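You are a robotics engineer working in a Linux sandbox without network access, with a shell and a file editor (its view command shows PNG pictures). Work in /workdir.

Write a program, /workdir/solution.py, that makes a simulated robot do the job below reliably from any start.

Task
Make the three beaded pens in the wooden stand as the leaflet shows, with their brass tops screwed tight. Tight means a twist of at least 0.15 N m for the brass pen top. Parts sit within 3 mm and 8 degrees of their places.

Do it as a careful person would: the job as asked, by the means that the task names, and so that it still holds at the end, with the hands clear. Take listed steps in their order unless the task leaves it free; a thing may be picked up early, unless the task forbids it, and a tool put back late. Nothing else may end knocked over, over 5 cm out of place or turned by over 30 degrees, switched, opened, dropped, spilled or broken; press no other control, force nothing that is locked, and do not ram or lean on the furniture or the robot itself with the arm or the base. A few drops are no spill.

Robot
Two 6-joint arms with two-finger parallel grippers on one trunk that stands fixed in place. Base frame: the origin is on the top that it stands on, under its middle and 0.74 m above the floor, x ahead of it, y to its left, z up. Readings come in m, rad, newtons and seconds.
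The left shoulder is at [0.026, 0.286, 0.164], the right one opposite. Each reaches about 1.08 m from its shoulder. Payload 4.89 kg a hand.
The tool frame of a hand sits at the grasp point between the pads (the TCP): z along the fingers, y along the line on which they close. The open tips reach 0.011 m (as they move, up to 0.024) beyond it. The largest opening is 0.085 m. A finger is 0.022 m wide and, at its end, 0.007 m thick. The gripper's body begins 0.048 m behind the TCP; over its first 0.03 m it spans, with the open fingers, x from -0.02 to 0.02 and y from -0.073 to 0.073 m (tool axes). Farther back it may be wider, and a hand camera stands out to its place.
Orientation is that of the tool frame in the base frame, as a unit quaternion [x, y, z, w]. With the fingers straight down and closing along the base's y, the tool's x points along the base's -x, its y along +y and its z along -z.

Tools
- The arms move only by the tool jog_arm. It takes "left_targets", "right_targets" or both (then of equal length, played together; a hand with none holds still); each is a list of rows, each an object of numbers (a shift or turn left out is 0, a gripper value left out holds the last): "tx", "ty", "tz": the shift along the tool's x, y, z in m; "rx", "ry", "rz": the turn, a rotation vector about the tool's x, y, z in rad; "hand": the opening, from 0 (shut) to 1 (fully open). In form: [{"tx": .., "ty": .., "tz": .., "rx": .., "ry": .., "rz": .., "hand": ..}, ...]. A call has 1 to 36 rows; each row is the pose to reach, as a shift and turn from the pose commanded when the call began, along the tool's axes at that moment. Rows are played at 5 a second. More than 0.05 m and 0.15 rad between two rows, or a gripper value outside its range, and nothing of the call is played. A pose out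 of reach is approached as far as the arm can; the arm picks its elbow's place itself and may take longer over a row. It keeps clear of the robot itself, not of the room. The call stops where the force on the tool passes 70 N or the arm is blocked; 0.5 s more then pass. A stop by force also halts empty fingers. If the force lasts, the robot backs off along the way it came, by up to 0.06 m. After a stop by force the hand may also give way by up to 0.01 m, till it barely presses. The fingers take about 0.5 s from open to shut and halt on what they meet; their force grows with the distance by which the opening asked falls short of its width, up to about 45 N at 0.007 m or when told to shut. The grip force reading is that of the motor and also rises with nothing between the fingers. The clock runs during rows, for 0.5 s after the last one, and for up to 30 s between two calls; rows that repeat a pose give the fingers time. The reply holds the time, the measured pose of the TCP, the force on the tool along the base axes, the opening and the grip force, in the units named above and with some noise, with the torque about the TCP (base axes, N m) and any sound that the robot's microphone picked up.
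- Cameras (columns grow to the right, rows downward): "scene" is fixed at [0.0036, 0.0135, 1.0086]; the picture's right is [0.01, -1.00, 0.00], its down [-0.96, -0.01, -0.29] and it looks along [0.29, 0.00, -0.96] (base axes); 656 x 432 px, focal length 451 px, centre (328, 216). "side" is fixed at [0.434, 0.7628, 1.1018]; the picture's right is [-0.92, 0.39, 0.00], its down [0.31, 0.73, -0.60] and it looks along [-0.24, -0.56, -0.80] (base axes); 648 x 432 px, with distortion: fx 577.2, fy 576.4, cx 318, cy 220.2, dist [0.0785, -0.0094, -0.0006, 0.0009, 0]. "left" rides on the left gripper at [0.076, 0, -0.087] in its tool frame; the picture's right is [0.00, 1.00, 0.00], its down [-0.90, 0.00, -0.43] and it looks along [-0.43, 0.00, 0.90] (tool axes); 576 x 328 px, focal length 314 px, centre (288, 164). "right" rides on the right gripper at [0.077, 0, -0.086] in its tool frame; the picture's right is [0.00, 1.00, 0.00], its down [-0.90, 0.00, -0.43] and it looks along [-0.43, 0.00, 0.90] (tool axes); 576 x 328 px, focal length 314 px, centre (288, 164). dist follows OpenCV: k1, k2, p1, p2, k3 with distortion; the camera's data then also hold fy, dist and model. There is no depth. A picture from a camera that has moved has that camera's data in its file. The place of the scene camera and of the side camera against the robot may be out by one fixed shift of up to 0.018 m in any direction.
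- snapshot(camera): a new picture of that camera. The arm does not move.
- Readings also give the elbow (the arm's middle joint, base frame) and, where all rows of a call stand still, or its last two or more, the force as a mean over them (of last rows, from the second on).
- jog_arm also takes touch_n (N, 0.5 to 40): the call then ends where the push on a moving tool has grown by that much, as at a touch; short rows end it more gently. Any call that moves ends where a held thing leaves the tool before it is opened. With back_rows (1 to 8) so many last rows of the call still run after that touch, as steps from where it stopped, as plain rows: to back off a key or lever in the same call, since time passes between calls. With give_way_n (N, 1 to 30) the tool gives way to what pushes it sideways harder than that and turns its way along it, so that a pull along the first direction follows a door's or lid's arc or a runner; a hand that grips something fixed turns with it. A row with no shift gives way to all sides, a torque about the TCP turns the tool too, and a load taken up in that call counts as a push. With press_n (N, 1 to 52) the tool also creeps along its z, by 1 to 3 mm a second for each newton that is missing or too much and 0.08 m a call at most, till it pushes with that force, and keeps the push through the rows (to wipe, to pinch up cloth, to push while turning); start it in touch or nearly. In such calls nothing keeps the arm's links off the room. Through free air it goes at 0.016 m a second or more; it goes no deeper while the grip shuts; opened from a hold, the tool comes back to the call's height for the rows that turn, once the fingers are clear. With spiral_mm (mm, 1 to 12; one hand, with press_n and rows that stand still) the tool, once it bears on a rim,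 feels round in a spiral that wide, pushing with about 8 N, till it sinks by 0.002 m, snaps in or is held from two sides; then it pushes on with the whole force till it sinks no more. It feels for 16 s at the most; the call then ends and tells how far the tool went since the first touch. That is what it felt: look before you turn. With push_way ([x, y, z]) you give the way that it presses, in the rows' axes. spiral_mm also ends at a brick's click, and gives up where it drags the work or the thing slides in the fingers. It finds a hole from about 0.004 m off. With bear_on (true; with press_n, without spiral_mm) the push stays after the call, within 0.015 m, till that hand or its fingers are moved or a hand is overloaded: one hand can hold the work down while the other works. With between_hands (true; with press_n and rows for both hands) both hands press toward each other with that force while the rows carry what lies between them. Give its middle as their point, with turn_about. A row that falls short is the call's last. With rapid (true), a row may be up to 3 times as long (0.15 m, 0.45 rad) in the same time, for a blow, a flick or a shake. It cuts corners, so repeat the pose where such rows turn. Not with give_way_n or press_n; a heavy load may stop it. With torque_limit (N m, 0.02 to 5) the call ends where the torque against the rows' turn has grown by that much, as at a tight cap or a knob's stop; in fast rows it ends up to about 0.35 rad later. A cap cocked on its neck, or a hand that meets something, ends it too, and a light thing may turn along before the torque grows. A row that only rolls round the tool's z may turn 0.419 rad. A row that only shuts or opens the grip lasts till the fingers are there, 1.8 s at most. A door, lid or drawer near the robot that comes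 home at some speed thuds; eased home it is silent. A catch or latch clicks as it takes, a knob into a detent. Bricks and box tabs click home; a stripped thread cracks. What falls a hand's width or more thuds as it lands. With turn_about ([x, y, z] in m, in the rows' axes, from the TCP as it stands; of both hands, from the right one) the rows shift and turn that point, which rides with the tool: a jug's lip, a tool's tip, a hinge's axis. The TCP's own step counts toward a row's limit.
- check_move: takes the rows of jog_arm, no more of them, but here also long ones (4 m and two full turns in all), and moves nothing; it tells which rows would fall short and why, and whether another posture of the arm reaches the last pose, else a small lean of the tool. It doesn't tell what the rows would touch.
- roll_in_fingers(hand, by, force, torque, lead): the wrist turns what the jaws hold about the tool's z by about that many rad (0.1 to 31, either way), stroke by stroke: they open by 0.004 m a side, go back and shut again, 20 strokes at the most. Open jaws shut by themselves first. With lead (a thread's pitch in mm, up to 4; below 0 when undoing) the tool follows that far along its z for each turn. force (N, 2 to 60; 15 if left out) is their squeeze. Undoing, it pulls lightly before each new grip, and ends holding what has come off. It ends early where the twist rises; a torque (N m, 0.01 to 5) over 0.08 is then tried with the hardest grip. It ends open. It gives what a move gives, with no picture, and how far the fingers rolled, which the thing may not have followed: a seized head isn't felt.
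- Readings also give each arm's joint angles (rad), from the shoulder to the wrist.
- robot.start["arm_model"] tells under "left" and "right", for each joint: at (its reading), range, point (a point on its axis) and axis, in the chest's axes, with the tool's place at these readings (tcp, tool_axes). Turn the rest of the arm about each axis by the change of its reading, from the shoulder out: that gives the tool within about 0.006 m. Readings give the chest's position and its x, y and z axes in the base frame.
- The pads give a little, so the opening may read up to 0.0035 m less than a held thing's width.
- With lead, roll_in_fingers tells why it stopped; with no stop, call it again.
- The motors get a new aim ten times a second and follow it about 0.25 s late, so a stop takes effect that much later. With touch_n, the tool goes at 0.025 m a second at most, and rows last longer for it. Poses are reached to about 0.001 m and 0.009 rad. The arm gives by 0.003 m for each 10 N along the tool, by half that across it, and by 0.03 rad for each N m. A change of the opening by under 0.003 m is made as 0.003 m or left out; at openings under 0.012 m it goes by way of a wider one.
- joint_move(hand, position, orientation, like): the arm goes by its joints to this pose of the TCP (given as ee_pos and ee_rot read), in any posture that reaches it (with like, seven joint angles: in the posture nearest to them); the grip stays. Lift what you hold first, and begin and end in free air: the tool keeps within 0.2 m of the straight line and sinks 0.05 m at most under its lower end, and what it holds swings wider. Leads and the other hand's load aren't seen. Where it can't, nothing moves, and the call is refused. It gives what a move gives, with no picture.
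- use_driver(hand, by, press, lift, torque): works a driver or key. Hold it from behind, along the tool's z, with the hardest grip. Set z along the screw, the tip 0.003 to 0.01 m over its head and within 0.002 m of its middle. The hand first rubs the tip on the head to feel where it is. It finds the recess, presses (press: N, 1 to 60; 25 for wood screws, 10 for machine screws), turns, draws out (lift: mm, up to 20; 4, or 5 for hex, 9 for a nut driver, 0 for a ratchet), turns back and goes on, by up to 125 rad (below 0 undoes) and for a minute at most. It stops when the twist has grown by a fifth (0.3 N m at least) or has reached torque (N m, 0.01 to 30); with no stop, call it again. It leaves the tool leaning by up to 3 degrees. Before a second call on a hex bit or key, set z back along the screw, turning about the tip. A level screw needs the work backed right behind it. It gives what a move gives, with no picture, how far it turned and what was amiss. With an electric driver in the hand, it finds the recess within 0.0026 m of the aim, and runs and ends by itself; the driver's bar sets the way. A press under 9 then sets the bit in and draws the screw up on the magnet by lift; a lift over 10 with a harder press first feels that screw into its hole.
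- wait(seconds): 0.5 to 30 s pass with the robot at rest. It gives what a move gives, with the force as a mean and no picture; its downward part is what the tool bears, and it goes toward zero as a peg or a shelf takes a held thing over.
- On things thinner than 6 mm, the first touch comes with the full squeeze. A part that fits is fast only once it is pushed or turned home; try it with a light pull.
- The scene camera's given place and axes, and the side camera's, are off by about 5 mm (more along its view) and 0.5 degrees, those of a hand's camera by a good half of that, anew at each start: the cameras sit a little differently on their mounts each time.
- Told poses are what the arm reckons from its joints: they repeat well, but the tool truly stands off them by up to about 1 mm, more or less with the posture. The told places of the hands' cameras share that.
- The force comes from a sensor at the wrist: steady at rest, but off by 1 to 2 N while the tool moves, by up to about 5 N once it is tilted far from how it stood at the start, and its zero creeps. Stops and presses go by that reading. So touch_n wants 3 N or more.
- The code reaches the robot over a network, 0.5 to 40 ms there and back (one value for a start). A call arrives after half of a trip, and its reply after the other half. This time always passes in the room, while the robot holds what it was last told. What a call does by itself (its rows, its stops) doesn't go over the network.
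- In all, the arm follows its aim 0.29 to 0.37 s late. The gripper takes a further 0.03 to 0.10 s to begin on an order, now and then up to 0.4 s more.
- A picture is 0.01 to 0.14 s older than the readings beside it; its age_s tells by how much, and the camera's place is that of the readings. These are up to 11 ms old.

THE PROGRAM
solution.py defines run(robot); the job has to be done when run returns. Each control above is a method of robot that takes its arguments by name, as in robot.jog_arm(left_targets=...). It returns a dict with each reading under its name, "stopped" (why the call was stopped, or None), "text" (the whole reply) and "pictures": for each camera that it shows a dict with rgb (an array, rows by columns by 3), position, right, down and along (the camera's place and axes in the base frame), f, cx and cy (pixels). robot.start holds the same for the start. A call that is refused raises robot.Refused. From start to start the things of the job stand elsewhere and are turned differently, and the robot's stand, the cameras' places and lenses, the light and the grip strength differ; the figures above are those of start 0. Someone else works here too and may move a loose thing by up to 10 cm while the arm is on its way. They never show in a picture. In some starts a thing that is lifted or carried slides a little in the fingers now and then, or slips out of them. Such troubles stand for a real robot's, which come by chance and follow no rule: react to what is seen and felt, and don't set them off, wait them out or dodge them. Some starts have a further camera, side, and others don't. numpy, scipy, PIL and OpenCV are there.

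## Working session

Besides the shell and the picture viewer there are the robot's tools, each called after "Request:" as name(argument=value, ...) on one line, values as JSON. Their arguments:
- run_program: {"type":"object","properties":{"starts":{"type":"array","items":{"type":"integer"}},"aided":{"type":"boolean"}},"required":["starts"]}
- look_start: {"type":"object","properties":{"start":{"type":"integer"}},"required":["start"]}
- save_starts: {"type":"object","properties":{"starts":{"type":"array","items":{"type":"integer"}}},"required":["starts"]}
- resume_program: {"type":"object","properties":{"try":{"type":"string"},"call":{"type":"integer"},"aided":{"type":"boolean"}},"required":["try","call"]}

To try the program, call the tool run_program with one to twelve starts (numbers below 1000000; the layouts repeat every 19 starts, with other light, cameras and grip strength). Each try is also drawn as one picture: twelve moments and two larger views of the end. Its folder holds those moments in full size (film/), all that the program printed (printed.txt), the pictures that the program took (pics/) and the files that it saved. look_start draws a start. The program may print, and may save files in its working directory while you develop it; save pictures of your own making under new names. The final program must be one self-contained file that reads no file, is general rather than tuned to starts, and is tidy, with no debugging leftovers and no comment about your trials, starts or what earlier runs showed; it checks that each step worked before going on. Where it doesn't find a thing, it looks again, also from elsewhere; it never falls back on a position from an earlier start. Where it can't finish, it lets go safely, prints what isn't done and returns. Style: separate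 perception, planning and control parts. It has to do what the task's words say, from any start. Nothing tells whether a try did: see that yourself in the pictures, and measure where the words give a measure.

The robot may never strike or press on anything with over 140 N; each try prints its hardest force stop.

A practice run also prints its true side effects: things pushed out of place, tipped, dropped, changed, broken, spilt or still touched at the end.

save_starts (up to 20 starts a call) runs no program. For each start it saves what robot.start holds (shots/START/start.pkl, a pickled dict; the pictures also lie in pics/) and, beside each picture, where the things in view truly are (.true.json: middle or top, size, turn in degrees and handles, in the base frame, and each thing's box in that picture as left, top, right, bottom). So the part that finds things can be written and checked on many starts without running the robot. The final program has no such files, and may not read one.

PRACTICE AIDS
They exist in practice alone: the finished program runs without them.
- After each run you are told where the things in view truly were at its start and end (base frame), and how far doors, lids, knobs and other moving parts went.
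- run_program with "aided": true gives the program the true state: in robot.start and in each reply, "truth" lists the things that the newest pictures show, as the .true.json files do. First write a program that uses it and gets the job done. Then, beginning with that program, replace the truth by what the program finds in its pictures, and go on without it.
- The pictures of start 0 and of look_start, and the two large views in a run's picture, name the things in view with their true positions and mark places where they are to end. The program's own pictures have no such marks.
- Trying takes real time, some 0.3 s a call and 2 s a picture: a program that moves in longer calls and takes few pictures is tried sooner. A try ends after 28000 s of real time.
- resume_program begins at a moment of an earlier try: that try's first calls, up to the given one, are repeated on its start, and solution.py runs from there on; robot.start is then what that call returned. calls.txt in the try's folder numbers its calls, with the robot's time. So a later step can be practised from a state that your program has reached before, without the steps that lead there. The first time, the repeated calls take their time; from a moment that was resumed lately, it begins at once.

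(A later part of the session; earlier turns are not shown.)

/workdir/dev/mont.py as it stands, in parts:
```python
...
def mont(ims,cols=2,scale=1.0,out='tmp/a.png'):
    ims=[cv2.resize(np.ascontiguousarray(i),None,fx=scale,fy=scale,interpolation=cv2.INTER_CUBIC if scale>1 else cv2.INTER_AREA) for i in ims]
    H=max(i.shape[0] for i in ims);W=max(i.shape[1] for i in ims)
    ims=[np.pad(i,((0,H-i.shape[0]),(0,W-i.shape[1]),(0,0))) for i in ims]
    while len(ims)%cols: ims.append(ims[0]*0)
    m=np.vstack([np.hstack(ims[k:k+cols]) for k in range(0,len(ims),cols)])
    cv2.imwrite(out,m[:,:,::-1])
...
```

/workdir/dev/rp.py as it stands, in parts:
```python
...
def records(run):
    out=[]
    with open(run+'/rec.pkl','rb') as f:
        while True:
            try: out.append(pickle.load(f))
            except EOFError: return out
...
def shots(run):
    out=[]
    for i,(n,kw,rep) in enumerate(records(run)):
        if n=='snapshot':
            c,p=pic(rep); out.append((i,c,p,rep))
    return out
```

```bash
cd /workdir && ls -la . src dev runs && cat src/a_head.py src/p_arm.py
```

```text
.:
total 64
drwxr-xr-x  9 agent agent  4096 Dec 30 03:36 .
drwxr-xr-x 22 root  root   4096 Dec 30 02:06 ..
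drwxr-xr-x  2 agent agent  4096 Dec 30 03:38 dev
drwxr-xr-x  2 agent agent  4096 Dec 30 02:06 pics
drwxr-xr-x 33 agent agent  4096 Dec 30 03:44 runs
drwxr-xr-x 21 agent agent  4096 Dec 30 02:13 shots
-rw-r--r--  1 agent agent 21963 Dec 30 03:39 solution.py
drwxr-xr-x  2 agent agent  4096 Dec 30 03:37 src
drwxr-xr-x  3 agent agent  4096 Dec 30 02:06 start0
drwxr-xr-x  2 agent agent  4096 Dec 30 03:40 tmp

dev:
total 68
drwxr-xr-x 2 agent agent 4096 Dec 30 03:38 .
drwxr-xr-x 9 agent agent 4096 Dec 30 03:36 ..
-rw-r--r-- 1 agent agent 3500 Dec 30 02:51 base.py
-rw-r--r-- 1 agent agent  792 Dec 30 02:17 e1.py
-rw-r--r-- 1 agent agent 2490 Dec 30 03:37 e10.py
-rw-r--r-- 1 agent agent 1629 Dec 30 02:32 e2.py
-rw-r--r-- 1 agent agent 1375 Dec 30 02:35 e3.py
-rw-r--r-- 1 agent agent 1805 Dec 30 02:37 e4.py
-rw-r--r-- 1 agent agent 1014 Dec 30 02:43 e5.py
-rw-r--r-- 1 agent agent  615 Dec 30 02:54 e6.py
-rw-r--r-- 1 agent agent  869 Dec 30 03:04 e7.py
-rw-r--r-- 1 agent agent  653 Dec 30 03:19 e8.py
-rw-r--r-- 1 agent agent 1006 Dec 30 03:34 e9.py
-rw-r--r-- 1 agent agent 1664 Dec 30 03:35 mont.py
-rw-r--r-- 1 agent agent  908 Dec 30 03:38 rec.py
-rw-r--r-- 1 agent agent  479 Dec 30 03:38 rp.py
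-rw-r--r-- 1 agent agent  522 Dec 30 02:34 z.py

runs:
total 132
drwxr-xr-x 33 agent agent 4096 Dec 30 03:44 .
drwxr-xr-x  9 agent agent 4096 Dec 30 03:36 ..
drwxr-xr-x  4 agent agent 4096 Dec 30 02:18 002_start0
drwxr-xr-x  4 agent agent 4096 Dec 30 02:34 003_start13
drwxr-xr-x  4 agent agent 4096 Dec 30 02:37 004_start0
drwxr-xr-x  4 agent agent 4096 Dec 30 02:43 005_start0
drwxr-xr-x  4 agent agent 4096 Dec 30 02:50 006_start0
drwxr-xr-x  4 agent agent 4096 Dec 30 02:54 007_start0
drwxr-xr-x  4 agent agent 4096 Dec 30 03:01 008_start0
drwxr-xr-x  4 agent agent 4096 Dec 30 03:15 009_start0
drwxr-xr-x  4 agent agent 4096 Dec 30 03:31 010_start0
drwxr-xr-x  4 agent agent 4096 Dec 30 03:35 011_start9
drwxr-xr-x  4 agent agent 4096 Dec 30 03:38 012_start16
drwxr-xr-x  4 agent agent 4096 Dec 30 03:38 013_start16
drwxr-xr-x  4 agent agent 4096 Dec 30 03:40 014_start16
drwxr-xr-x  4 agent agent 4096 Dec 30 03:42 015_start0
drwxr-xr-x  4 agent agent 4096 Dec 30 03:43 015_start1
drwxr-xr-x  4 agent agent 4096 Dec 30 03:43 015_start2
drwxr-xr-x  4 agent agent 4096 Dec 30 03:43 015_start3
drwxr-xr-x  4 agent agent 4096 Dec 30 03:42 015_start4
drwxr-xr-x  4 agent agent 4096 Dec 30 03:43 015_start5
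drwxr-xr-x  4 agent agent 4096 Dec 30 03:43 015_start6
drwxr-xr-x  4 agent agent 4096 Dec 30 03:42 015_start7
drwxr-xr-x  4 agent agent 4096 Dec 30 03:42 015_start8
drwxr-xr-x  4 agent agent 4096 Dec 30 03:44 016_start10
drwxr-xr-x  4 agent agent 4096 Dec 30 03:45 016_start11
drwxr-xr-x  4 agent agent 4096 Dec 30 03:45 016_start12
drwxr-xr-x  4 agent agent 4096 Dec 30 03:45 016_start13
drwxr-xr-x  4 agent agent 4096 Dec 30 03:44 016_start14
drwxr-xr-x  4 agent agent 4096 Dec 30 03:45 016_start15
drwxr-xr-x  4 agent agent 4096 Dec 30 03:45 016_start17
drwxr-xr-x  4 agent agent 4096 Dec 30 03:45 016_start18
drwxr-xr-x  4 agent agent 4096 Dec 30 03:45 016_start9

src:
total 32
drwxr-xr-x 2 agent agent 4096 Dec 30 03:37 .
drwxr-xr-x 9 agent agent 4096 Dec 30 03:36 ..
-rw-r--r-- 1 agent agent 2208 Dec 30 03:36 a_head.py
-rw-r--r-- 1 agent agent 6257 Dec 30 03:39 p_arm.py
-rw-r--r-- 1 agent agent 6571 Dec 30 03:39 q_path.py
-rw-r--r-- 1 agent agent 3529 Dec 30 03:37 r_rig.py
"""Make three beaded pens in the wooden stand and screw their brass tops tight.

The file has four parts: the kit and some geometry, perception (pictures to
poses), planning (poses to clear arm paths) and control (paths to robot calls,
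and the steps of the job with their checks). Lengths are in m, angles in rad,
and poses are in the base frame unless a name says otherwise.
"""
import itertools
from dataclasses import dataclass, field, replace
from typing import NamedTuple

import cv2
import numpy as np
from scipy import ndimage
from scipy.optimize import least_squares, linear_sum_assignment
from scipy.spatial.transform import Rotation

# =============================================================================
# Geometry
# =============================================================================

UP = np.array([0.0, 0.0, 1.0])
FINGERS_DOWN = np.diag([-1.0, 1.0, -1.0])
HANDS = ("left", "right")


class Trouble(Exception):
    """A step did not work out; the message says which."""


class Pose(NamedTuple):
    p: np.ndarray
    R: np.ndarray

    def moved(self, shift):
        return Pose(self.p + shift, self.R)

    def at_height(self, z):
        return Pose(np.array([self.p[0], self.p[1], z]), self.R)

    def to_base(self, local):
        return self.p + np.asarray(local) @ self.R.T

    def to_local(self, point):
        return (np.asarray(point) - self.p) @ self.R


def turn(vector):
    return Rotation.from_rotvec(vector).as_matrix()


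def turn_z(angle):
    return turn([0.0, 0.0, angle])


def attitude(yaw, pitch=0.0):
    """Tool axes with the fingers down, leaning by pitch toward the heading yaw."""
    return turn_z(yaw) @ turn([0.0, -pitch, 0.0]) @ FINGERS_DOWN


def heading(angle):
    return np.array([np.cos(angle), np.sin(angle), 0.0])


def unit(v):
    return v / np.linalg.norm(v, axis=-1, keepdims=True)


def length(v):
    return float(np.linalg.norm(v))


def wrap(angle):
    return (angle + np.pi) % (2 * np.pi) - np.pi


def angle_between(a, b):
    return float(np.arccos(np.clip(unit(a) @ unit(b), -1, 1)))


def turn_between(Ra, Rb):
    return Rotation.from_matrix(Ra.T @ Rb).as_rotvec()


def other(hand):
    return HANDS[hand == "left"]


# =============================================================================
# Planning: the robot's shape
# =============================================================================

MAX_OPENING = 0.0853
PAD_HALF_WIDTH = 0.011


def tip_reach(opening):
    """How far the finger tips stand beyond the TCP; they swing forward as they shut."""
    swing = 0.037 - (MAX_OPENING - opening) / 2
    return np.sqrt(0.0575 ** 2 - swing ** 2) - 0.033


def ball_row(a, b, radius, count):
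    """Balls (x, y, z, radius) spread evenly from a to b."""
    return np.column_stack([np.linspace(a, b, count), np.full(count, radius)])


def hand_balls(opening):
    """Balls that cover the gripper and its camera, in the tool frame."""
    gap, tip = opening / 2, tip_reach(opening)
    knuckle = np.array([0.056 + 0.14 * gap, -0.058 - 0.6 * gap])
    heel = np.array([gap + 0.022, tip - 0.044])
    finger = []
    for z in (0.0035, 0.009, 0.016, 0.024, 0.032):
        finger.append(ball_row([-0.008, gap + 0.0035, tip - z], [0.008, gap + 0.0035, tip - z], 0.004, 4))
    for z in (0.011, 0.019, 0.028):
        finger.append(ball_row([-0.006, gap + 0.008, tip - z], [0.006, gap + 0.008, tip - z], 0.006, 2))
    for x in (-0.009, 0.009):
        finger.append(ball_row([x, *heel], [x, *knuckle], 0.011, 5))
        finger.append(ball_row([x, gap + 0.012, tip - 0.043], [x, 0.020, -0.062], 0.011, 3))
    finger = np.vstack(finger)
    return np.vstack([
        finger, finger * [1, -1, 1, 1],
        ball_row([0, -0.026, -0.076], [0, 0.026, -0.076], 0.024, 3),
        ball_row([0, 0, -0.115], [0, 0, -0.295], 0.044, 7),
        ball_row([-0.040, 0, -0.092], [-0.040, 0, -0.102], 0.026, 2),
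        ball_row([0.046, 0, -0.114], [0.062, 0, -0.106], 0.010, 2),
        [[0.082, 0, -0.095, 0.024]]])


class Arm:
    """Kinematics of one arm in its working posture: elbow up, wrist reaching forward."""
    FOOT_BALLS = 4

    def __init__(self, hand, start):
        model = start["arm_model"][hand]
        points = np.array(model["point"]) + start["chest position"]
        across = np.array(model["axis"][1])
        self.side = 1.0 if hand == "left" else -1.0
        self.base = points[0]
        self.limits = np.array(model["range"])[[0, 1, 3, 4, 5, 6]]
        self.insets = -self.side * (points - self.base) @ across
        flat = points - np.outer(points @ across, across)
        self.upper, self.fore = length(flat[3] - flat[1]), length(flat[4] - flat[3])
        self.wrist = length(flat[6, :2] - flat[5, :2])
        self.tool = points[5, 2] - model["tcp"][2] - start["chest position"][2]

    def _plane(self, swing):
        """The forward and leftward directions of the plane in which the arm bends."""
        h, zero = -self.side * swing, np.zeros_like(swing)
        return (np.stack([np.cos(h), np.sin(h), zero], -1),
                np.stack([-np.sin(h), np.cos(h), zero], -1))

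    def joints(self, poses):
        """Joint angles for each pose; NaN where it is out of reach."""
        P, R = np.array([q.p for q in poses]), np.array([q.R for q in poses])
        x, z = R[:, :, 0], R[:, :, 2]
        centre = P - self.tool * z - self.base
        with np.errstate(invalid="ignore", divide="ignore"):
            swing = (-self.side * np.arctan2(centre[:, 1], centre[:, 0])
                     - np.arcsin(self.insets[5] / np.hypot(centre[:, 0], centre[:, 1])))
            forward, left = self._plane(swing)
            axis = unit(np.cross(z, left))
            end = centre - self.wrist * axis
            out, high = (end * forward).sum(1), end[:, 2]
            elbow = np.arccos((out ** 2 + high ** 2 - self.upper ** 2 - self.fore ** 2)
                              / (2 * self.upper * self.fore))
        shoulder = np.arctan2(out, high) - np.arctan2(
            self.fore * np.sin(elbow), self.upper + self.fore * np.cos(elbow))
        nod = shoulder + elbow - np.arctan2(-axis[:, 2], (axis * forward).sum(1))
        lean = np.arccos(np.clip(-self.side * (z * left).sum(1), -1, 1))
        roll = -self.side * np.arctan2((np.cross(axis, -x) * z).sum(1), -(axis * x).sum(1))
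        return np.stack([swing, shoulder, elbow, nod, lean, roll], 1)

    def slack(self, q):
        """The least distance of any joint from its end; negative where out of reach."""
        room = np.minimum(q - self.limits[:, 0], self.limits[:, 1] - q).min(1)
        return np.nan_to_num(room, nan=-1.0)

    def _chain(self, q):
        forward, left = self._plane(q[:, 0])

        def along(angle):
            return np.sin(angle)[:, None] * forward + np.cos(angle)[:, None] * UP

        elbow = self.base + self.upper * along(q[:, 1])
        end = elbow + self.fore * along(q[:, 1] + q[:, 2])
        return -self.side * left, elbow, end, along(q[:, 1] + q[:, 2] - q[:, 3] + np.pi / 2)

    def poses(self, q):
        inward, _, end, axis = self._chain(q)
        z = (np.cos(q[:, 4:5]) * inward
             + np.sin(q[:, 4:5]) * self.side * np.cross(axis, inward))
        roll = -self.side * q[:, 5:6]
        x = -np.cos(roll) * axis - np.sin(roll) * np.cross(z, axis)
        P = end + self.insets[5] * inward + self.wrist * axis + self.tool * z
        return [Pose(p, R) for p, R in zip(P, np.stack([x, np.cross(z, x), z], -1))]

    def link_balls(self, q):
        """Balls that cover the links: (foot to upper arm, elbow to wrist), per posture."""
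        inward, elbow, end, axis = self._chain(q)
        base = np.broadcast_to(self.base, elbow.shape)
        shoulder, wrist = self.insets[1] * inward, end + self.insets[5] * inward

        def cover(*links):
            return np.concatenate([
                np.concatenate([np.linspace(a, b, n, axis=1), np.full((len(q), n, 1), r)], 2)
                for a, b, r, n in links], 1)

        return (cover((base - 0.14 * UP, base + 0.02 * UP, 0.072, self.FOOT_BALLS),
                      (base + 0.06 * inward, base + 0.15 * inward, 0.068, 3),
                      (base + shoulder, elbow + shoulder, 0.060, 10)),
                cover((elbow + shoulder, elbow, 0.066, 3),
                      (elbow, end, 0.048, 11),
                      (end - 0.025 * inward, wrist, 0.046, 5),
                      (wrist - 0.025 * axis, wrist + self.wrist * axis, 0.046, 4)))
```

```bash
cd /workdir && cat src/q_path.py src/r_rig.py dev/rec.py dev/rp.py dev/mont.py
```

```text
# =============================================================================
# Planning: clear paths
# =============================================================================

@dataclass
class Obstacles:
    """Boxes (pose, half sizes) and rods (end, end, radius) on the table top."""
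    boxes: list = field(default_factory=list)
    rods: list = field(default_factory=list)

    def gaps(self, balls):
        """For each ball, its distance to the nearest obstacle."""
        centres = balls[..., :3]
        gap = np.full(centres.shape[:-1], np.inf)
        for pose, half in self.boxes:
            beyond = np.abs(pose.to_local(centres)) - half
            outside = np.linalg.norm(np.maximum(beyond, 0), axis=-1)
            gap = np.minimum(gap, outside + np.minimum(beyond.max(-1), 0))
        for a, b, radius in self.rods:
            rel, span = centres - a, np.subtract(b, a)
            share = np.clip(rel @ span / max(span @ span, 1e-12), 0, 1)
            gap = np.minimum(gap, np.linalg.norm(rel - share[..., None] * span, axis=-1) - radius)
        return gap - balls[..., 3]


TRUNK = Obstacles(
    boxes=[(Pose(np.array([-0.02, 0.0, 0.095]), np.eye(3)), np.array([0.10, 0.028, 0.02]))],
    rods=[((0.0, 0.0, 0.0), (0.0, 0.0, 0.04), 0.052), ((0.0, 0.0, 0.1), (-0.22, 0.0, 1.0), 0.026)])


class HandState(NamedTuple):
    """What a hand is like: where, how far open, and balls that cover its load (tool frame)."""
    pose: Pose
    opening: float
    load: np.ndarray = np.empty((0, 4))


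def ball_gaps(a, b):
    """Per posture, the least gap between two sets of balls."""
    square = ((a[..., :3] ** 2).sum(-1)[:, :, None] + (b[..., :3] ** 2).sum(-1)[:, None, :]
              - 2 * a[..., :3] @ b[..., :3].transpose(0, 2, 1))
    return (np.sqrt(np.maximum(square, 0)) - a[:, :, None, 3] - b[:, None, :, 3]).min((1, 2))


def carried(balls, poses):
    """Tool-frame balls at each of the poses."""
    P, R = np.array([q.p for q in poses]), np.array([q.R for q in poses])
    centres = P[:, None] + balls[:, :3] @ R.transpose(0, 2, 1)
    return np.concatenate([centres, np.broadcast_to(balls[:, 3:], centres.shape[:2] + (1,))], 2)


def line(a, b, step=0.015, twist=0.1):
    """Poses on the straight way from a to b, both included."""
    vector = turn_between(a.R, b.R)
    count = int(max(length(b.p - a.p) / step, length(vector) / twist)) + 2
    return [Pose(a.p + s * (b.p - a.p), a.R @ turn(s * vector)) for s in np.linspace(0, 1, count)]


class Room:
    """The free room of one arm, given the obstacles and where the other arm stands."""
    TRAVEL_HEIGHTS = (0.0, 0.09, 0.15, 0.21, 0.27, 0.33, 0.40, 0.48)
    TRAVEL_MARGIN = 0.014
    ROBOT_MARGIN = 0.008
    JOINT_MARGIN = 0.04

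    def __init__(self, arms, hand, state, partner, obstacles):
        self.arm, self.obstacles = arms[hand], obstacles
        self.hand = np.vstack([hand_balls(state.opening), state.load])
        mate = arms[other(hand)]
        mate_hand = np.vstack([hand_balls(partner.opening), partner.load])
        self.mate = np.concatenate([*mate.link_balls(mate.joints([partner.pose])),
                                    carried(mate_hand, [partner.pose])], 1)

    def gaps(self, poses):
        """Per pose: the gap to the things on the table, and the gap within the robot.

        The second is negative where the pose is out of the joints' reach.
        """
        q = self.arm.joints(poses)
        inner, outer = self.arm.link_balls(np.nan_to_num(q))
        hand = carried(self.hand, poses)
        whole = np.concatenate([hand, outer, inner[:, Arm.FOOT_BALLS:]], 1)
        things = np.minimum(self.obstacles.gaps(whole).min(1), (outer[..., 2] - outer[..., 3]).min(1))
        robot = np.min([
            ball_gaps(np.concatenate([hand, outer[:, -6:]], 1), inner),
            ball_gaps(hand[:, self.hand[:, 2] > -0.2], outer[:, 3:13]),
            ball_gaps(whole, self.mate), TRUNK.gaps(whole).min(1)], axis=0)
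        return things, np.where(self.arm.slack(q) > self.JOINT_MARGIN, robot, -1.0)

    def clearance(self, poses):
        """The least gap to the things along a path; -1 where the arm cannot follow it."""
        things, robot = self.gaps(poses)
        jump = np.abs(np.diff(self.arm.joints(poses), axis=0)).max(initial=0)
        return float(things.min()) if robot.min() > self.ROBOT_MARGIN and jump < 1 else -1.0

    def _swing(self, a, b):
        """The way from a to b with every joint turning evenly."""
        qa, qb = self.arm.joints([a, b])
        if self.arm.slack(np.array([qa, qb])).min() < 0:
            return None
        count = int(np.abs((qb - qa) * [3, 3, 3, 1, 1, 1]).max() / 0.1) + 2
        return self.arm.poses(np.linspace(qa, qb, count))

    def _passable(self, leg):
        """Whether a leg keeps the margins, or at least all the room that its ends have."""
        things, robot = self.gaps(leg)
        return (things.min() >= min(self.TRAVEL_MARGIN, things[0] - 0.001, things[-1] - 0.001)
                and robot[1:].min() >= min(self.ROBOT_MARGIN, max(robot[0] - 0.001, -0.02)))

    def routes(self, start, goal):
        """Ways from start to goal as lists of legs (up, across, down), the lowest first."""
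        tried = set()
        for height in self.TRAVEL_HEIGHTS:
            za, zb = max(start.p[2], height), max(goal.p[2], height)
            if (za, zb) in tried:
                continue
            tried.add((za, zb))
            a, b = start.at_height(za), goal.at_height(zb)
            across = self._swing(a, b)
            if across is None or not self._passable(across):
                continue
            rise = [line(start, a)] if za > start.p[2] else []
            sink = [line(b, goal)] if zb > goal.p[2] else []
            if all(self._passable(leg) for leg in rise + sink):
                yield rise + [across] + sink


def timed(leg, step, twist):
    """The poses of a leg at the rows' beat: at most step and twist a row, eased at both ends."""
    cost = np.cumsum([0] + [max(length(b.p - a.p) / step, length(turn_between(a.R, b.R)) / twist, 1e-6)
                            for a, b in zip(leg, leg[1:])])
    rows = np.arange(int(cost[-1]) + 3)
    speed = np.minimum(1, np.minimum(rows + 1, rows[::-1] + 0.4) / 2.2)
    marks = np.cumsum(speed) / speed.sum() * cost[-1]
    poses = []
    for at in np.interp(marks, cost, np.arange(len(leg))):
        k = min(int(at), len(leg) - 2)
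        a, b, s = leg[k], leg[k + 1], at - k
        poses.append(Pose(a.p + s * (b.p - a.p), a.R @ turn(s * turn_between(a.R, b.R))))
    return poses


# =============================================================================
# Control: the robot's calls
# =============================================================================

def as_rows(start, poses):
    """Poses as rows of jog_arm: shifts and turns from start, along its axes."""
    rows, last = [], np.zeros(3)
    for pose in poses:
        vector = turn_between(start.R, pose.R)
        if length(vector - last) > np.pi:
            vector = vector * (1 - 2 * np.pi / length(vector))
        last = vector
        values = map(float, [*start.to_local(pose.p), *vector])
        rows.append(dict(zip(("tx", "ty", "tz", "rx", "ry", "rz"), values)))
    return rows


class Rig:
    """The robot, with its latest readings."""
    MAX_ROWS = 36

    def __init__(self, robot):
        self.robot, self.reading = robot, robot.start
        self.arms = {hand: Arm(hand, robot.start) for hand in HANDS}
        self.loads = {hand: np.empty((0, 4)) for hand in HANDS}

    def pose(self, hand):
        return Pose(np.array(self.reading[hand + "_ee_pos"], float),
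                    Rotation.from_quat(self.reading[hand + "_ee_rot"]).as_matrix())

    def opening(self, hand):
        return self.reading[hand + "_opening"]

    def force(self, hand):
        return np.array(self.reading[hand + "_contact_force"])

    def torque(self, hand):
        return np.array(self.reading[hand + "_torque"])

    def state(self, hand):
        return HandState(self.pose(hand), self.opening(hand), self.loads[hand])

    def jog(self, hand, rows, **options):
        """Play rows; returns why the call stopped early, or None."""
        try:
            self.reading = self.robot.jog_arm(**{hand + "_targets": rows}, **options)
        except self.robot.Refused as refusal:
            raise Trouble(f"the {hand} arm refused a move: {refusal}") from refusal
        return self.reading["stopped"]

    def play(self, hand, poses, opening=None, **options):
        """Move through poses, one a row; returns why the move stopped early, or None."""
        calls = -(-len(poses) // self.MAX_ROWS)
        for part in np.array_split(np.arange(len(poses)), calls):
            rows = as_rows(self.pose(hand), [poses[i] for i in part])
            if opening is not None:
                rows[0]["hand"] = min(opening / MAX_OPENING, 1.0)
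            stopped = self.jog(hand, rows, **options)
            if stopped:
                return stopped
        return None

    def follow(self, hand, legs, step=0.04, twist=0.13, **options):
        poses = [pose for leg in legs for pose in timed(leg, step, twist)]
        return self.play(hand, poses + poses[-1:], **options)

    def slide(self, hand, goal, step=0.02, **options):
        """Go straight to goal."""
        return self.follow(hand, [line(self.pose(hand), goal)], step, **options)

    def grip(self, hand, opening):
        self.jog(hand, [{"hand": min(opening / MAX_OPENING, 1.0)}])
        return self.opening(hand)

    def agrees(self, hand, poses):
        """Whether the robot itself finds that the arm can pass through these poses."""
        picks = np.unique(np.linspace(0, len(poses) - 1, self.MAX_ROWS).astype(int))
        rows = as_rows(self.pose(hand), [poses[i] for i in picks])
        try:
            return "fall short" not in self.robot.check_move(**{hand + "_targets": rows})["text"]
        except self.robot.Refused:
            return False

    def picture(self, hand):
        return self.robot.snapshot(camera=hand)["pictures"][hand]




# ---- dev recorder ----
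import pickle as _pk, time as _tm, traceback as _tb
_L=open('log.txt','w')
def log(*a):
    print(*a,file=_L); _L.flush()
class _Rec:
    def __init__(s,r):
        s._r=r; s.Refused=r.Refused; s.start=dict(r.start); s.f=open('rec.pkl','wb'); s.n=0; s.truth=None
        s._save('start',{},s.start)
    def _save(s,name,kw,rep):
        d=dict(rep)
        if d.get('truth'): s.truth=d['truth']
        d['pictures']={c:{**p,'rgb':cv2.imencode('.png',p['rgb'])[1]} for c,p in rep.get('pictures',{}).items() if name!='start'}
        _pk.dump((name,kw,d),s.f); s.f.flush()
    def __getattr__(s,name):
        fn=getattr(s._r,name)
        def call(**kw):
            s.n+=1
            try: rep=fn(**kw)
            except s.Refused as e:
                _pk.dump((name,kw,str(e)),s.f); log('REFUSED',name,e); raise
            s._save(name,kw,rep); return rep
        return call
import pickle,cv2,numpy as np
def records(run):
    out=[]
    with open(run+'/rec.pkl','rb') as f:
        while True:
            try: out.append(pickle.load(f))
            except EOFError: return out
def pic(rep):
    c,p=next(iter(rep['pictures'].items()))
    return c,{**p,'rgb':cv2.imdecode(p['rgb'],1)}
def shots(run):
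    out=[]
    for i,(n,kw,rep) in enumerate(records(run)):
        if n=='snapshot':
            c,p=pic(rep); out.append((i,c,p,rep))
    return out
import sys,glob,pickle,cv2,numpy as np
def load(f): return pickle.load(open(f,'rb'))
def mont(ims,cols=2,scale=1.0,out='tmp/a.png'):
    ims=[cv2.resize(np.ascontiguousarray(i),None,fx=scale,fy=scale,interpolation=cv2.INTER_CUBIC if scale>1 else cv2.INTER_AREA) for i in ims]
    H=max(i.shape[0] for i in ims);W=max(i.shape[1] for i in ims)
    ims=[np.pad(i,((0,H-i.shape[0]),(0,W-i.shape[1]),(0,0))) for i in ims]
    while len(ims)%cols: ims.append(ims[0]*0)
    m=np.vstack([np.hstack(ims[k:k+cols]) for k in range(0,len(ims),cols)])
    cv2.imwrite(out,m[:,:,::-1])
if __name__=='__main__':
    fs=sorted(glob.glob(sys.argv[1]))
    mont([load(f)['pic']['rgb'][::-1,::-1] for f in fs],int(sys.argv[2]),float(sys.argv[3]))
def proj(pic,P):
    d=np.asarray(P)-pic['position']; z=d@pic['along']
    return np.stack([pic['cx']+pic['f']*(d@pic['right'])/z,pic['cy']+pic['f']*(d@pic['down'])/z],-1)
def ortho(pic,o,ex,ey,xr,yr,res=0.0005,grid=0.02):
    xs=np.arange(*xr,res); ys=np.arange(*yr,res)
    P=np.array(o)+xs[None,:,None]*np.array(ex)+ys[:,None,None]*np.array(ey)
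    uv=(proj(pic,P)-0.5).astype(np.float32)
    im=cv2.remap(pic['rgb'],uv[...,0],uv[...,1],cv2.INTER_CUBIC)
    if grid:
        im=(255*(im/255.)**0.6).astype(np.uint8)
        for x in np.arange(np.ceil(xr[0]/grid)*grid,xr[1],grid):
            i=int((x-xr[0])/res); im[::3,min(i,im.shape[1]-1)]=(255,0,0); cv2.putText(im,'%d'%round(x*1000),(i+1,10),0,0.35,(255,255,0))
        for y in np.arange(np.ceil(yr[0]/grid)*grid,yr[1],grid):
            i=int((y-yr[0])/res); im[min(i,im.shape[0]-1),::3]=(255,0,0); cv2.putText(im,'%d'%round(y*1000),(1,i-1),0,0.35,(255,255,0))
    return im
```

```bash
cd /workdir && cat dev/e10.py && cat runs/015_start0/log.txt && python3 - <<'E'
import sys; sys.path.insert(0,'dev')
from rp import *
r=records('runs/015_start0')
import json
for n,kw,rep in r[:8]:
    print(n, list(kw)[:3], list(rep)[:30] if isinstance(rep,dict) else rep)
t=[rep for n,kw,rep in r if isinstance(rep,dict) and rep.get('truth')][0]['truth']
for x in t: print(x)
s=shots('runs/015_start0')
print({k:v for k,v in s[0][2].items() if k!='rgb'})
E
```

```text
def run(robot):
    robot=_Rec(robot); rig=Rig(robot)
    T={}
    for x in robot.truth:
        n=x['name']
        while n in T: n+='+'
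        T[n]=x
    px,py,_=T['blue beadable pen']['centre']
    obs=Obstacles(boxes=[(Pose(np.array([0.3,0,0.0]),np.eye(3)),np.array([0.2,0.5,0.001])),(Pose(np.array([px+0.19,py+0.27,0.125]),turn([0,0.5,0])),np.array([0.015,0.24,0.15]))])
    for n,t in T.items():
        c=np.array(t['centre'])
        if 'beadable' in n: obs.rods.append((c*[1,1,0],c*[1,1,1.9],0.006))
        if 'stand' in n: obs.boxes.append((Pose(c,turn_z(np.radians(t['yaw']))),np.array([0.1,0.035,0.023])))
    def go(h,goal):
        room=Room(rig.arms,h,rig.state(h),rig.state(other(h)),obs)
        if room.clearance([goal])<0.003: return False
        for legs in room.routes(rig.pose(h),goal):
            if rig.agrees(h,sum(legs,[])):
                s=rig.follow(h,legs); log(h,goal.p.round(3),len(legs),s,(1000*(rig.pose(h).p-goal.p)).round(1)); return True
            log('disagree',h,goal.p)
        log('no route',h,goal.p); return False
    for h in HANDS: rig.slide(h,rig.pose(h).at_height(0.36),0.04)
    park=lambda h:Pose(np.array([0.40,0.40*rig.arms[h].side,0.36]),attitude(0))
    for h in HANDS: go(h,park(h))
    for h in HANDS:
        s=rig.arms[h].side
        for y in (0.38,0.20,0.02):
            go(h,Pose(np.array([0.31,s*y,0.32]),attitude(s*np.pi/2))); rig.picture(h)
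        if h=='left':
            R=attitude(0,0.45)
            go(h,Pose(np.array([px-0.07,py+0.27,0.36])-R@[0.076,0,-0.087],R)); rig.picture(h)
        # close pairs
        rng=np.random.default_rng(int(px*1e4+abs(py)*1e3+robot.start['left_ee_pos'][0]*1e4))
        names=[n for n,t in T.items() if ('bead' in n.split() or 'top' in n) and t['centre'][1]*s>0]
        tilted=[n for n in names if 0<T[n]['tilt']<180 or ('top' in n and T[n]['tilt'])]
        rest=[n for n in rng.permutation(names) if n not in tilted]
        for n in tilted+rest[:3 if s>0 else 1]:
            c=np.array(T[n]['centre'])
            for yaw0 in rng.permutation(np.arange(12))*np.pi/6:
                goals=[Pose(c+[0,0,0.052],attitude(yaw0+d)) for d in (0,1.0)]
                room=Room(rig.arms,h,rig.state(h),rig.state(other(h)),obs)
                if room.clearance(line(*goals))>0.01:
                    for g in goals:
                        if go(h,g): rig.picture(h); log('CLOSE',robot.n,n)
                    break
            else: log('unreachable',n,c)
        go(h,park(h))
left [0.4  0.4  0.36] 1 None [-0.3  0.4 -0.6]
right [ 0.4  -0.4   0.36] 1 None [-0.4  0.2 -0.8]
left [0.31 0.38 0.32] 1 None [ 0.7 -0.5  0.1]
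left [0.31 0.2  0.32] 1 None [-0.4  0.3  1.2]
left [0.31 0.02 0.32] 1 None [ 1.7  0.  -0.1]
left [ 0.326 -0.02   0.315] 1 None [-0.7  0.2  0.5]
left [0.305 0.23  0.07 ] 1 None [1.1 0.1 0. ]
CLOSE 21 orange disc bead
left [0.305 0.23  0.07 ] 1 None [ 0.1  0.1 -0.3]
CLOSE 24 orange disc bead
left [0.244 0.248 0.068] 1 None [-0.5  0.1 -0.1]
CLOSE 28 red round bead
left [0.244 0.248 0.068] 1 None [ 0.3  0.2 -0.2]
CLOSE 31 red round bead
left [0.394 0.318 0.059] 1 None [ 0.6  0.1 -0.1]
CLOSE 34 teal faceted bead
left [0.394 0.318 0.059] 1 None [-0.5  0.2 -0.2]
CLOSE 37 teal faceted bead
left [0.4  0.4  0.36] 1 None [-1.  -0.2  0.6]
right [ 0.31 -0.38  0.32] 1 None [-0.2 -0.4  0.7]
right [ 0.31 -0.2   0.32] 1 None [0.5 0.3 0. ]
right [ 0.31 -0.02  0.32] 1 None [ 0.5 -0.2 -0.1]
unreachable brass pen top [ 0.375 -0.28   0.008]
right [ 0.4  -0.4   0.36] 1 None [ 1.1  0.3 -0.1]
start [] ['stopped', 'text', 'time', 'left_ee_pos', 'left_ee_rot', 'left_contact_force', 'left_torque', 'left_opening', 'left_finger_force', 'left_joint angles', 'left_elbow', 'right_ee_pos', 'right_ee_rot', 'right_contact_force', 'right_torque', 'right_opening', 'right_finger_force', 'right_joint angles', 'right_elbow', 'chest position', 'chest axes', 'truth', 'pictures', 'arm_model']
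jog_arm ['left_targets'] ['stopped', 'text', 'time', 'left_ee_pos', 'left_ee_rot', 'left_contact_force', 'left_torque', 'left_opening', 'left_finger_force', 'left_joint angles', 'left_elbow', 'right_ee_pos', 'right_ee_rot', 'right_contact_force', 'right_torque', 'right_opening', 'right_finger_force', 'right_joint angles', 'right_elbow', "left joints allow a turn about the tool's z of", 'chest position', 'chest axes', 'truth', 'pictures']
jog_arm ['right_targets'] ['stopped', 'text', 'time', 'left_ee_pos', 'left_ee_rot', 'left_contact_force', 'left_torque', 'left_opening', 'left_finger_force', 'left_joint angles', 'left_elbow', 'right_ee_pos', 'right_ee_rot', 'right_contact_force', 'right_torque', 'right_opening', 'right_finger_force', 'right_joint angles', 'right_elbow', "right joints allow a turn about the tool's z of", 'chest position', 'chest axes', 'truth', 'pictures']
check_move ['left_targets'] ['stopped', 'text', 'every row is in reach', 'truth', 'pictures']
jog_arm ['left_targets'] ['stopped', 'text', 'time', 'left_ee_pos', 'left_ee_rot', 'left_contact_force', 'left_torque', 'left_opening', 'left_finger_force', 'left_joint angles', 'left_elbow', 'right_ee_pos', 'right_ee_rot', 'right_contact_force', 'right_torque', 'right_opening', 'right_finger_force', 'right_joint angles', 'right_elbow', "left joints allow a turn about the tool's z of", 'chest position', 'chest axes', 'truth', 'pictures']
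check_move ['right_targets'] ['stopped', 'text', 'every row is in reach', 'truth', 'pictures']
jog_arm ['right_targets'] ['stopped', 'text', 'time', 'left_ee_pos', 'left_ee_rot', 'left_contact_force', 'left_torque', 'left_opening', 'left_finger_force', 'left_joint angles', 'left_elbow', 'right_ee_pos', 'right_ee_rot', 'right_contact_force', 'right_torque', 'right_opening', 'right_finger_force', 'right_joint angles', 'right_elbow', "right joints allow a turn about the tool's z of", 'chest position', 'chest axes', 'truth', 'pictures']
check_move ['left_targets'] ['stopped', 'text', 'every row is in reach', 'truth', 'pictures']
{'name': 'wooden pen stand', 'centre': [0.209, -0.041, 0.02], 'size': [0.2, 0.07, 0.04], 'yaw': -100.0, 'tilt': 0, 'foot_top_z': [0.0, 0.04]}
{'name': 'red round bead', 'centre': [0.244, 0.248, 0.016], 'size': [0.018, 0.017, 0.016], 'yaw': 38.0, 'tilt': 0, 'foot_top_z': [0.008, 0.024]}
{'name': 'white disc bead', 'centre': [0.305, 0.17, 0.018], 'size': [0.024, 0.023, 0.01], 'yaw': -90.0, 'tilt': 0, 'foot_top_z': [0.013, 0.023]}
{'name': 'green faceted bead', 'centre': [0.255, 0.332, 0.007], 'size': [0.023, 0.02, 0.014], 'yaw': 65.0, 'tilt': 0, 'foot_top_z': [0.0, 0.014]}
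{'name': 'gold beadable pen', 'centre': [0.29, -0.35, 0.075], 'size': [0.01, 0.01, 0.135], 'yaw': -90.0, 'tilt': 0, 'foot_top_z': [0.008, 0.143]}
{'name': 'teal faceted bead', 'centre': [0.394, 0.318, 0.007], 'size': [0.023, 0.02, 0.014], 'yaw': -153.0, 'tilt': 0, 'foot_top_z': [0.0, 0.014]}
{'name': 'blue round bead', 'centre': [0.306, 0.017, 0.008], 'size': [0.018, 0.017, 0.016], 'yaw': -170.0, 'tilt': 0, 'foot_top_z': [0.0, 0.016]}
{'name': 'orange disc bead', 'centre': [0.305, 0.23, 0.018], 'size': [0.024, 0.023, 0.01], 'yaw': -90.0, 'tilt': 0, 'foot_top_z': [0.013, 0.023]}
{'name': 'pink beadable pen', 'centre': [0.29, -0.23, 0.075], 'size': [0.01, 0.01, 0.135], 'yaw': -90.0, 'tilt': 0, 'foot_top_z': [0.008, 0.143]}
{'name': 'yellow disc bead', 'centre': [0.195, 0.23, 0.018], 'size': [0.024, 0.023, 0.01], 'yaw': -90.0, 'tilt': 0, 'foot_top_z': [0.013, 0.023]}
{'name': 'purple faceted bead', 'centre': [0.142, 0.253, 0.007], 'size': [0.023, 0.02, 0.014], 'yaw': 156.0, 'tilt': 0, 'foot_top_z': [0.0, 0.014]}
{'name': 'pink round bead', 'centre': [0.247, 0.192, 0.016], 'size': [0.018, 0.017, 0.016], 'yaw': -170.0, 'tilt': 0, 'foot_top_z': [0.008, 0.024]}
{'name': 'blue beadable pen', 'centre': [0.29, -0.29, 0.075], 'size': [0.01, 0.01, 0.135], 'yaw': -90.0, 'tilt': 0, 'foot_top_z': [0.008, 0.143]}
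{'name': 'brass pen top', 'centre': [0.375, -0.28, 0.008], 'size': [0.016, 0.016, 0.016], 'yaw': 44.0, 'tilt': 0, 'foot_top_z': [0.0, 0.017]}
{'name': 'brass pen top', 'centre': [0.241, -0.243, 0.016], 'size': [0.016, 0.016, 0.016], 'yaw': -9.0, 'tilt': 0, 'foot_top_z': [0.008, 0.025]}
{'name': 'brass pen top', 'centre': [0.238, -0.333, 0.016], 'size': [0.016, 0.016, 0.016], 'yaw': 167.0, 'tilt': 0, 'foot_top_z': [0.008, 0.025]}
{'position': array([0.3105, 0.3022, 0.4063]), 'right': array([-1.0e+00,  4.0e-04, -2.3e-03]), 'down': array([-6.000e-04,  9.004e-01,  4.350e-01]), 'along': array([ 0.0022,  0.435 , -0.9004]), 'f': 313.9, 'cx': 288.0, 'cy': 164.0, 'age_s': 0.034}
```

```bash
cd /workdir && python3 - <<'E'
import sys; sys.path.insert(0,'dev')
from rp import *; from mont import *
s=shots('runs/015_start0')
print(len(s))
mont([p['rgb'] for i,c,p,rep in s[:12]],3,1.0)
E
```

```text
13
```

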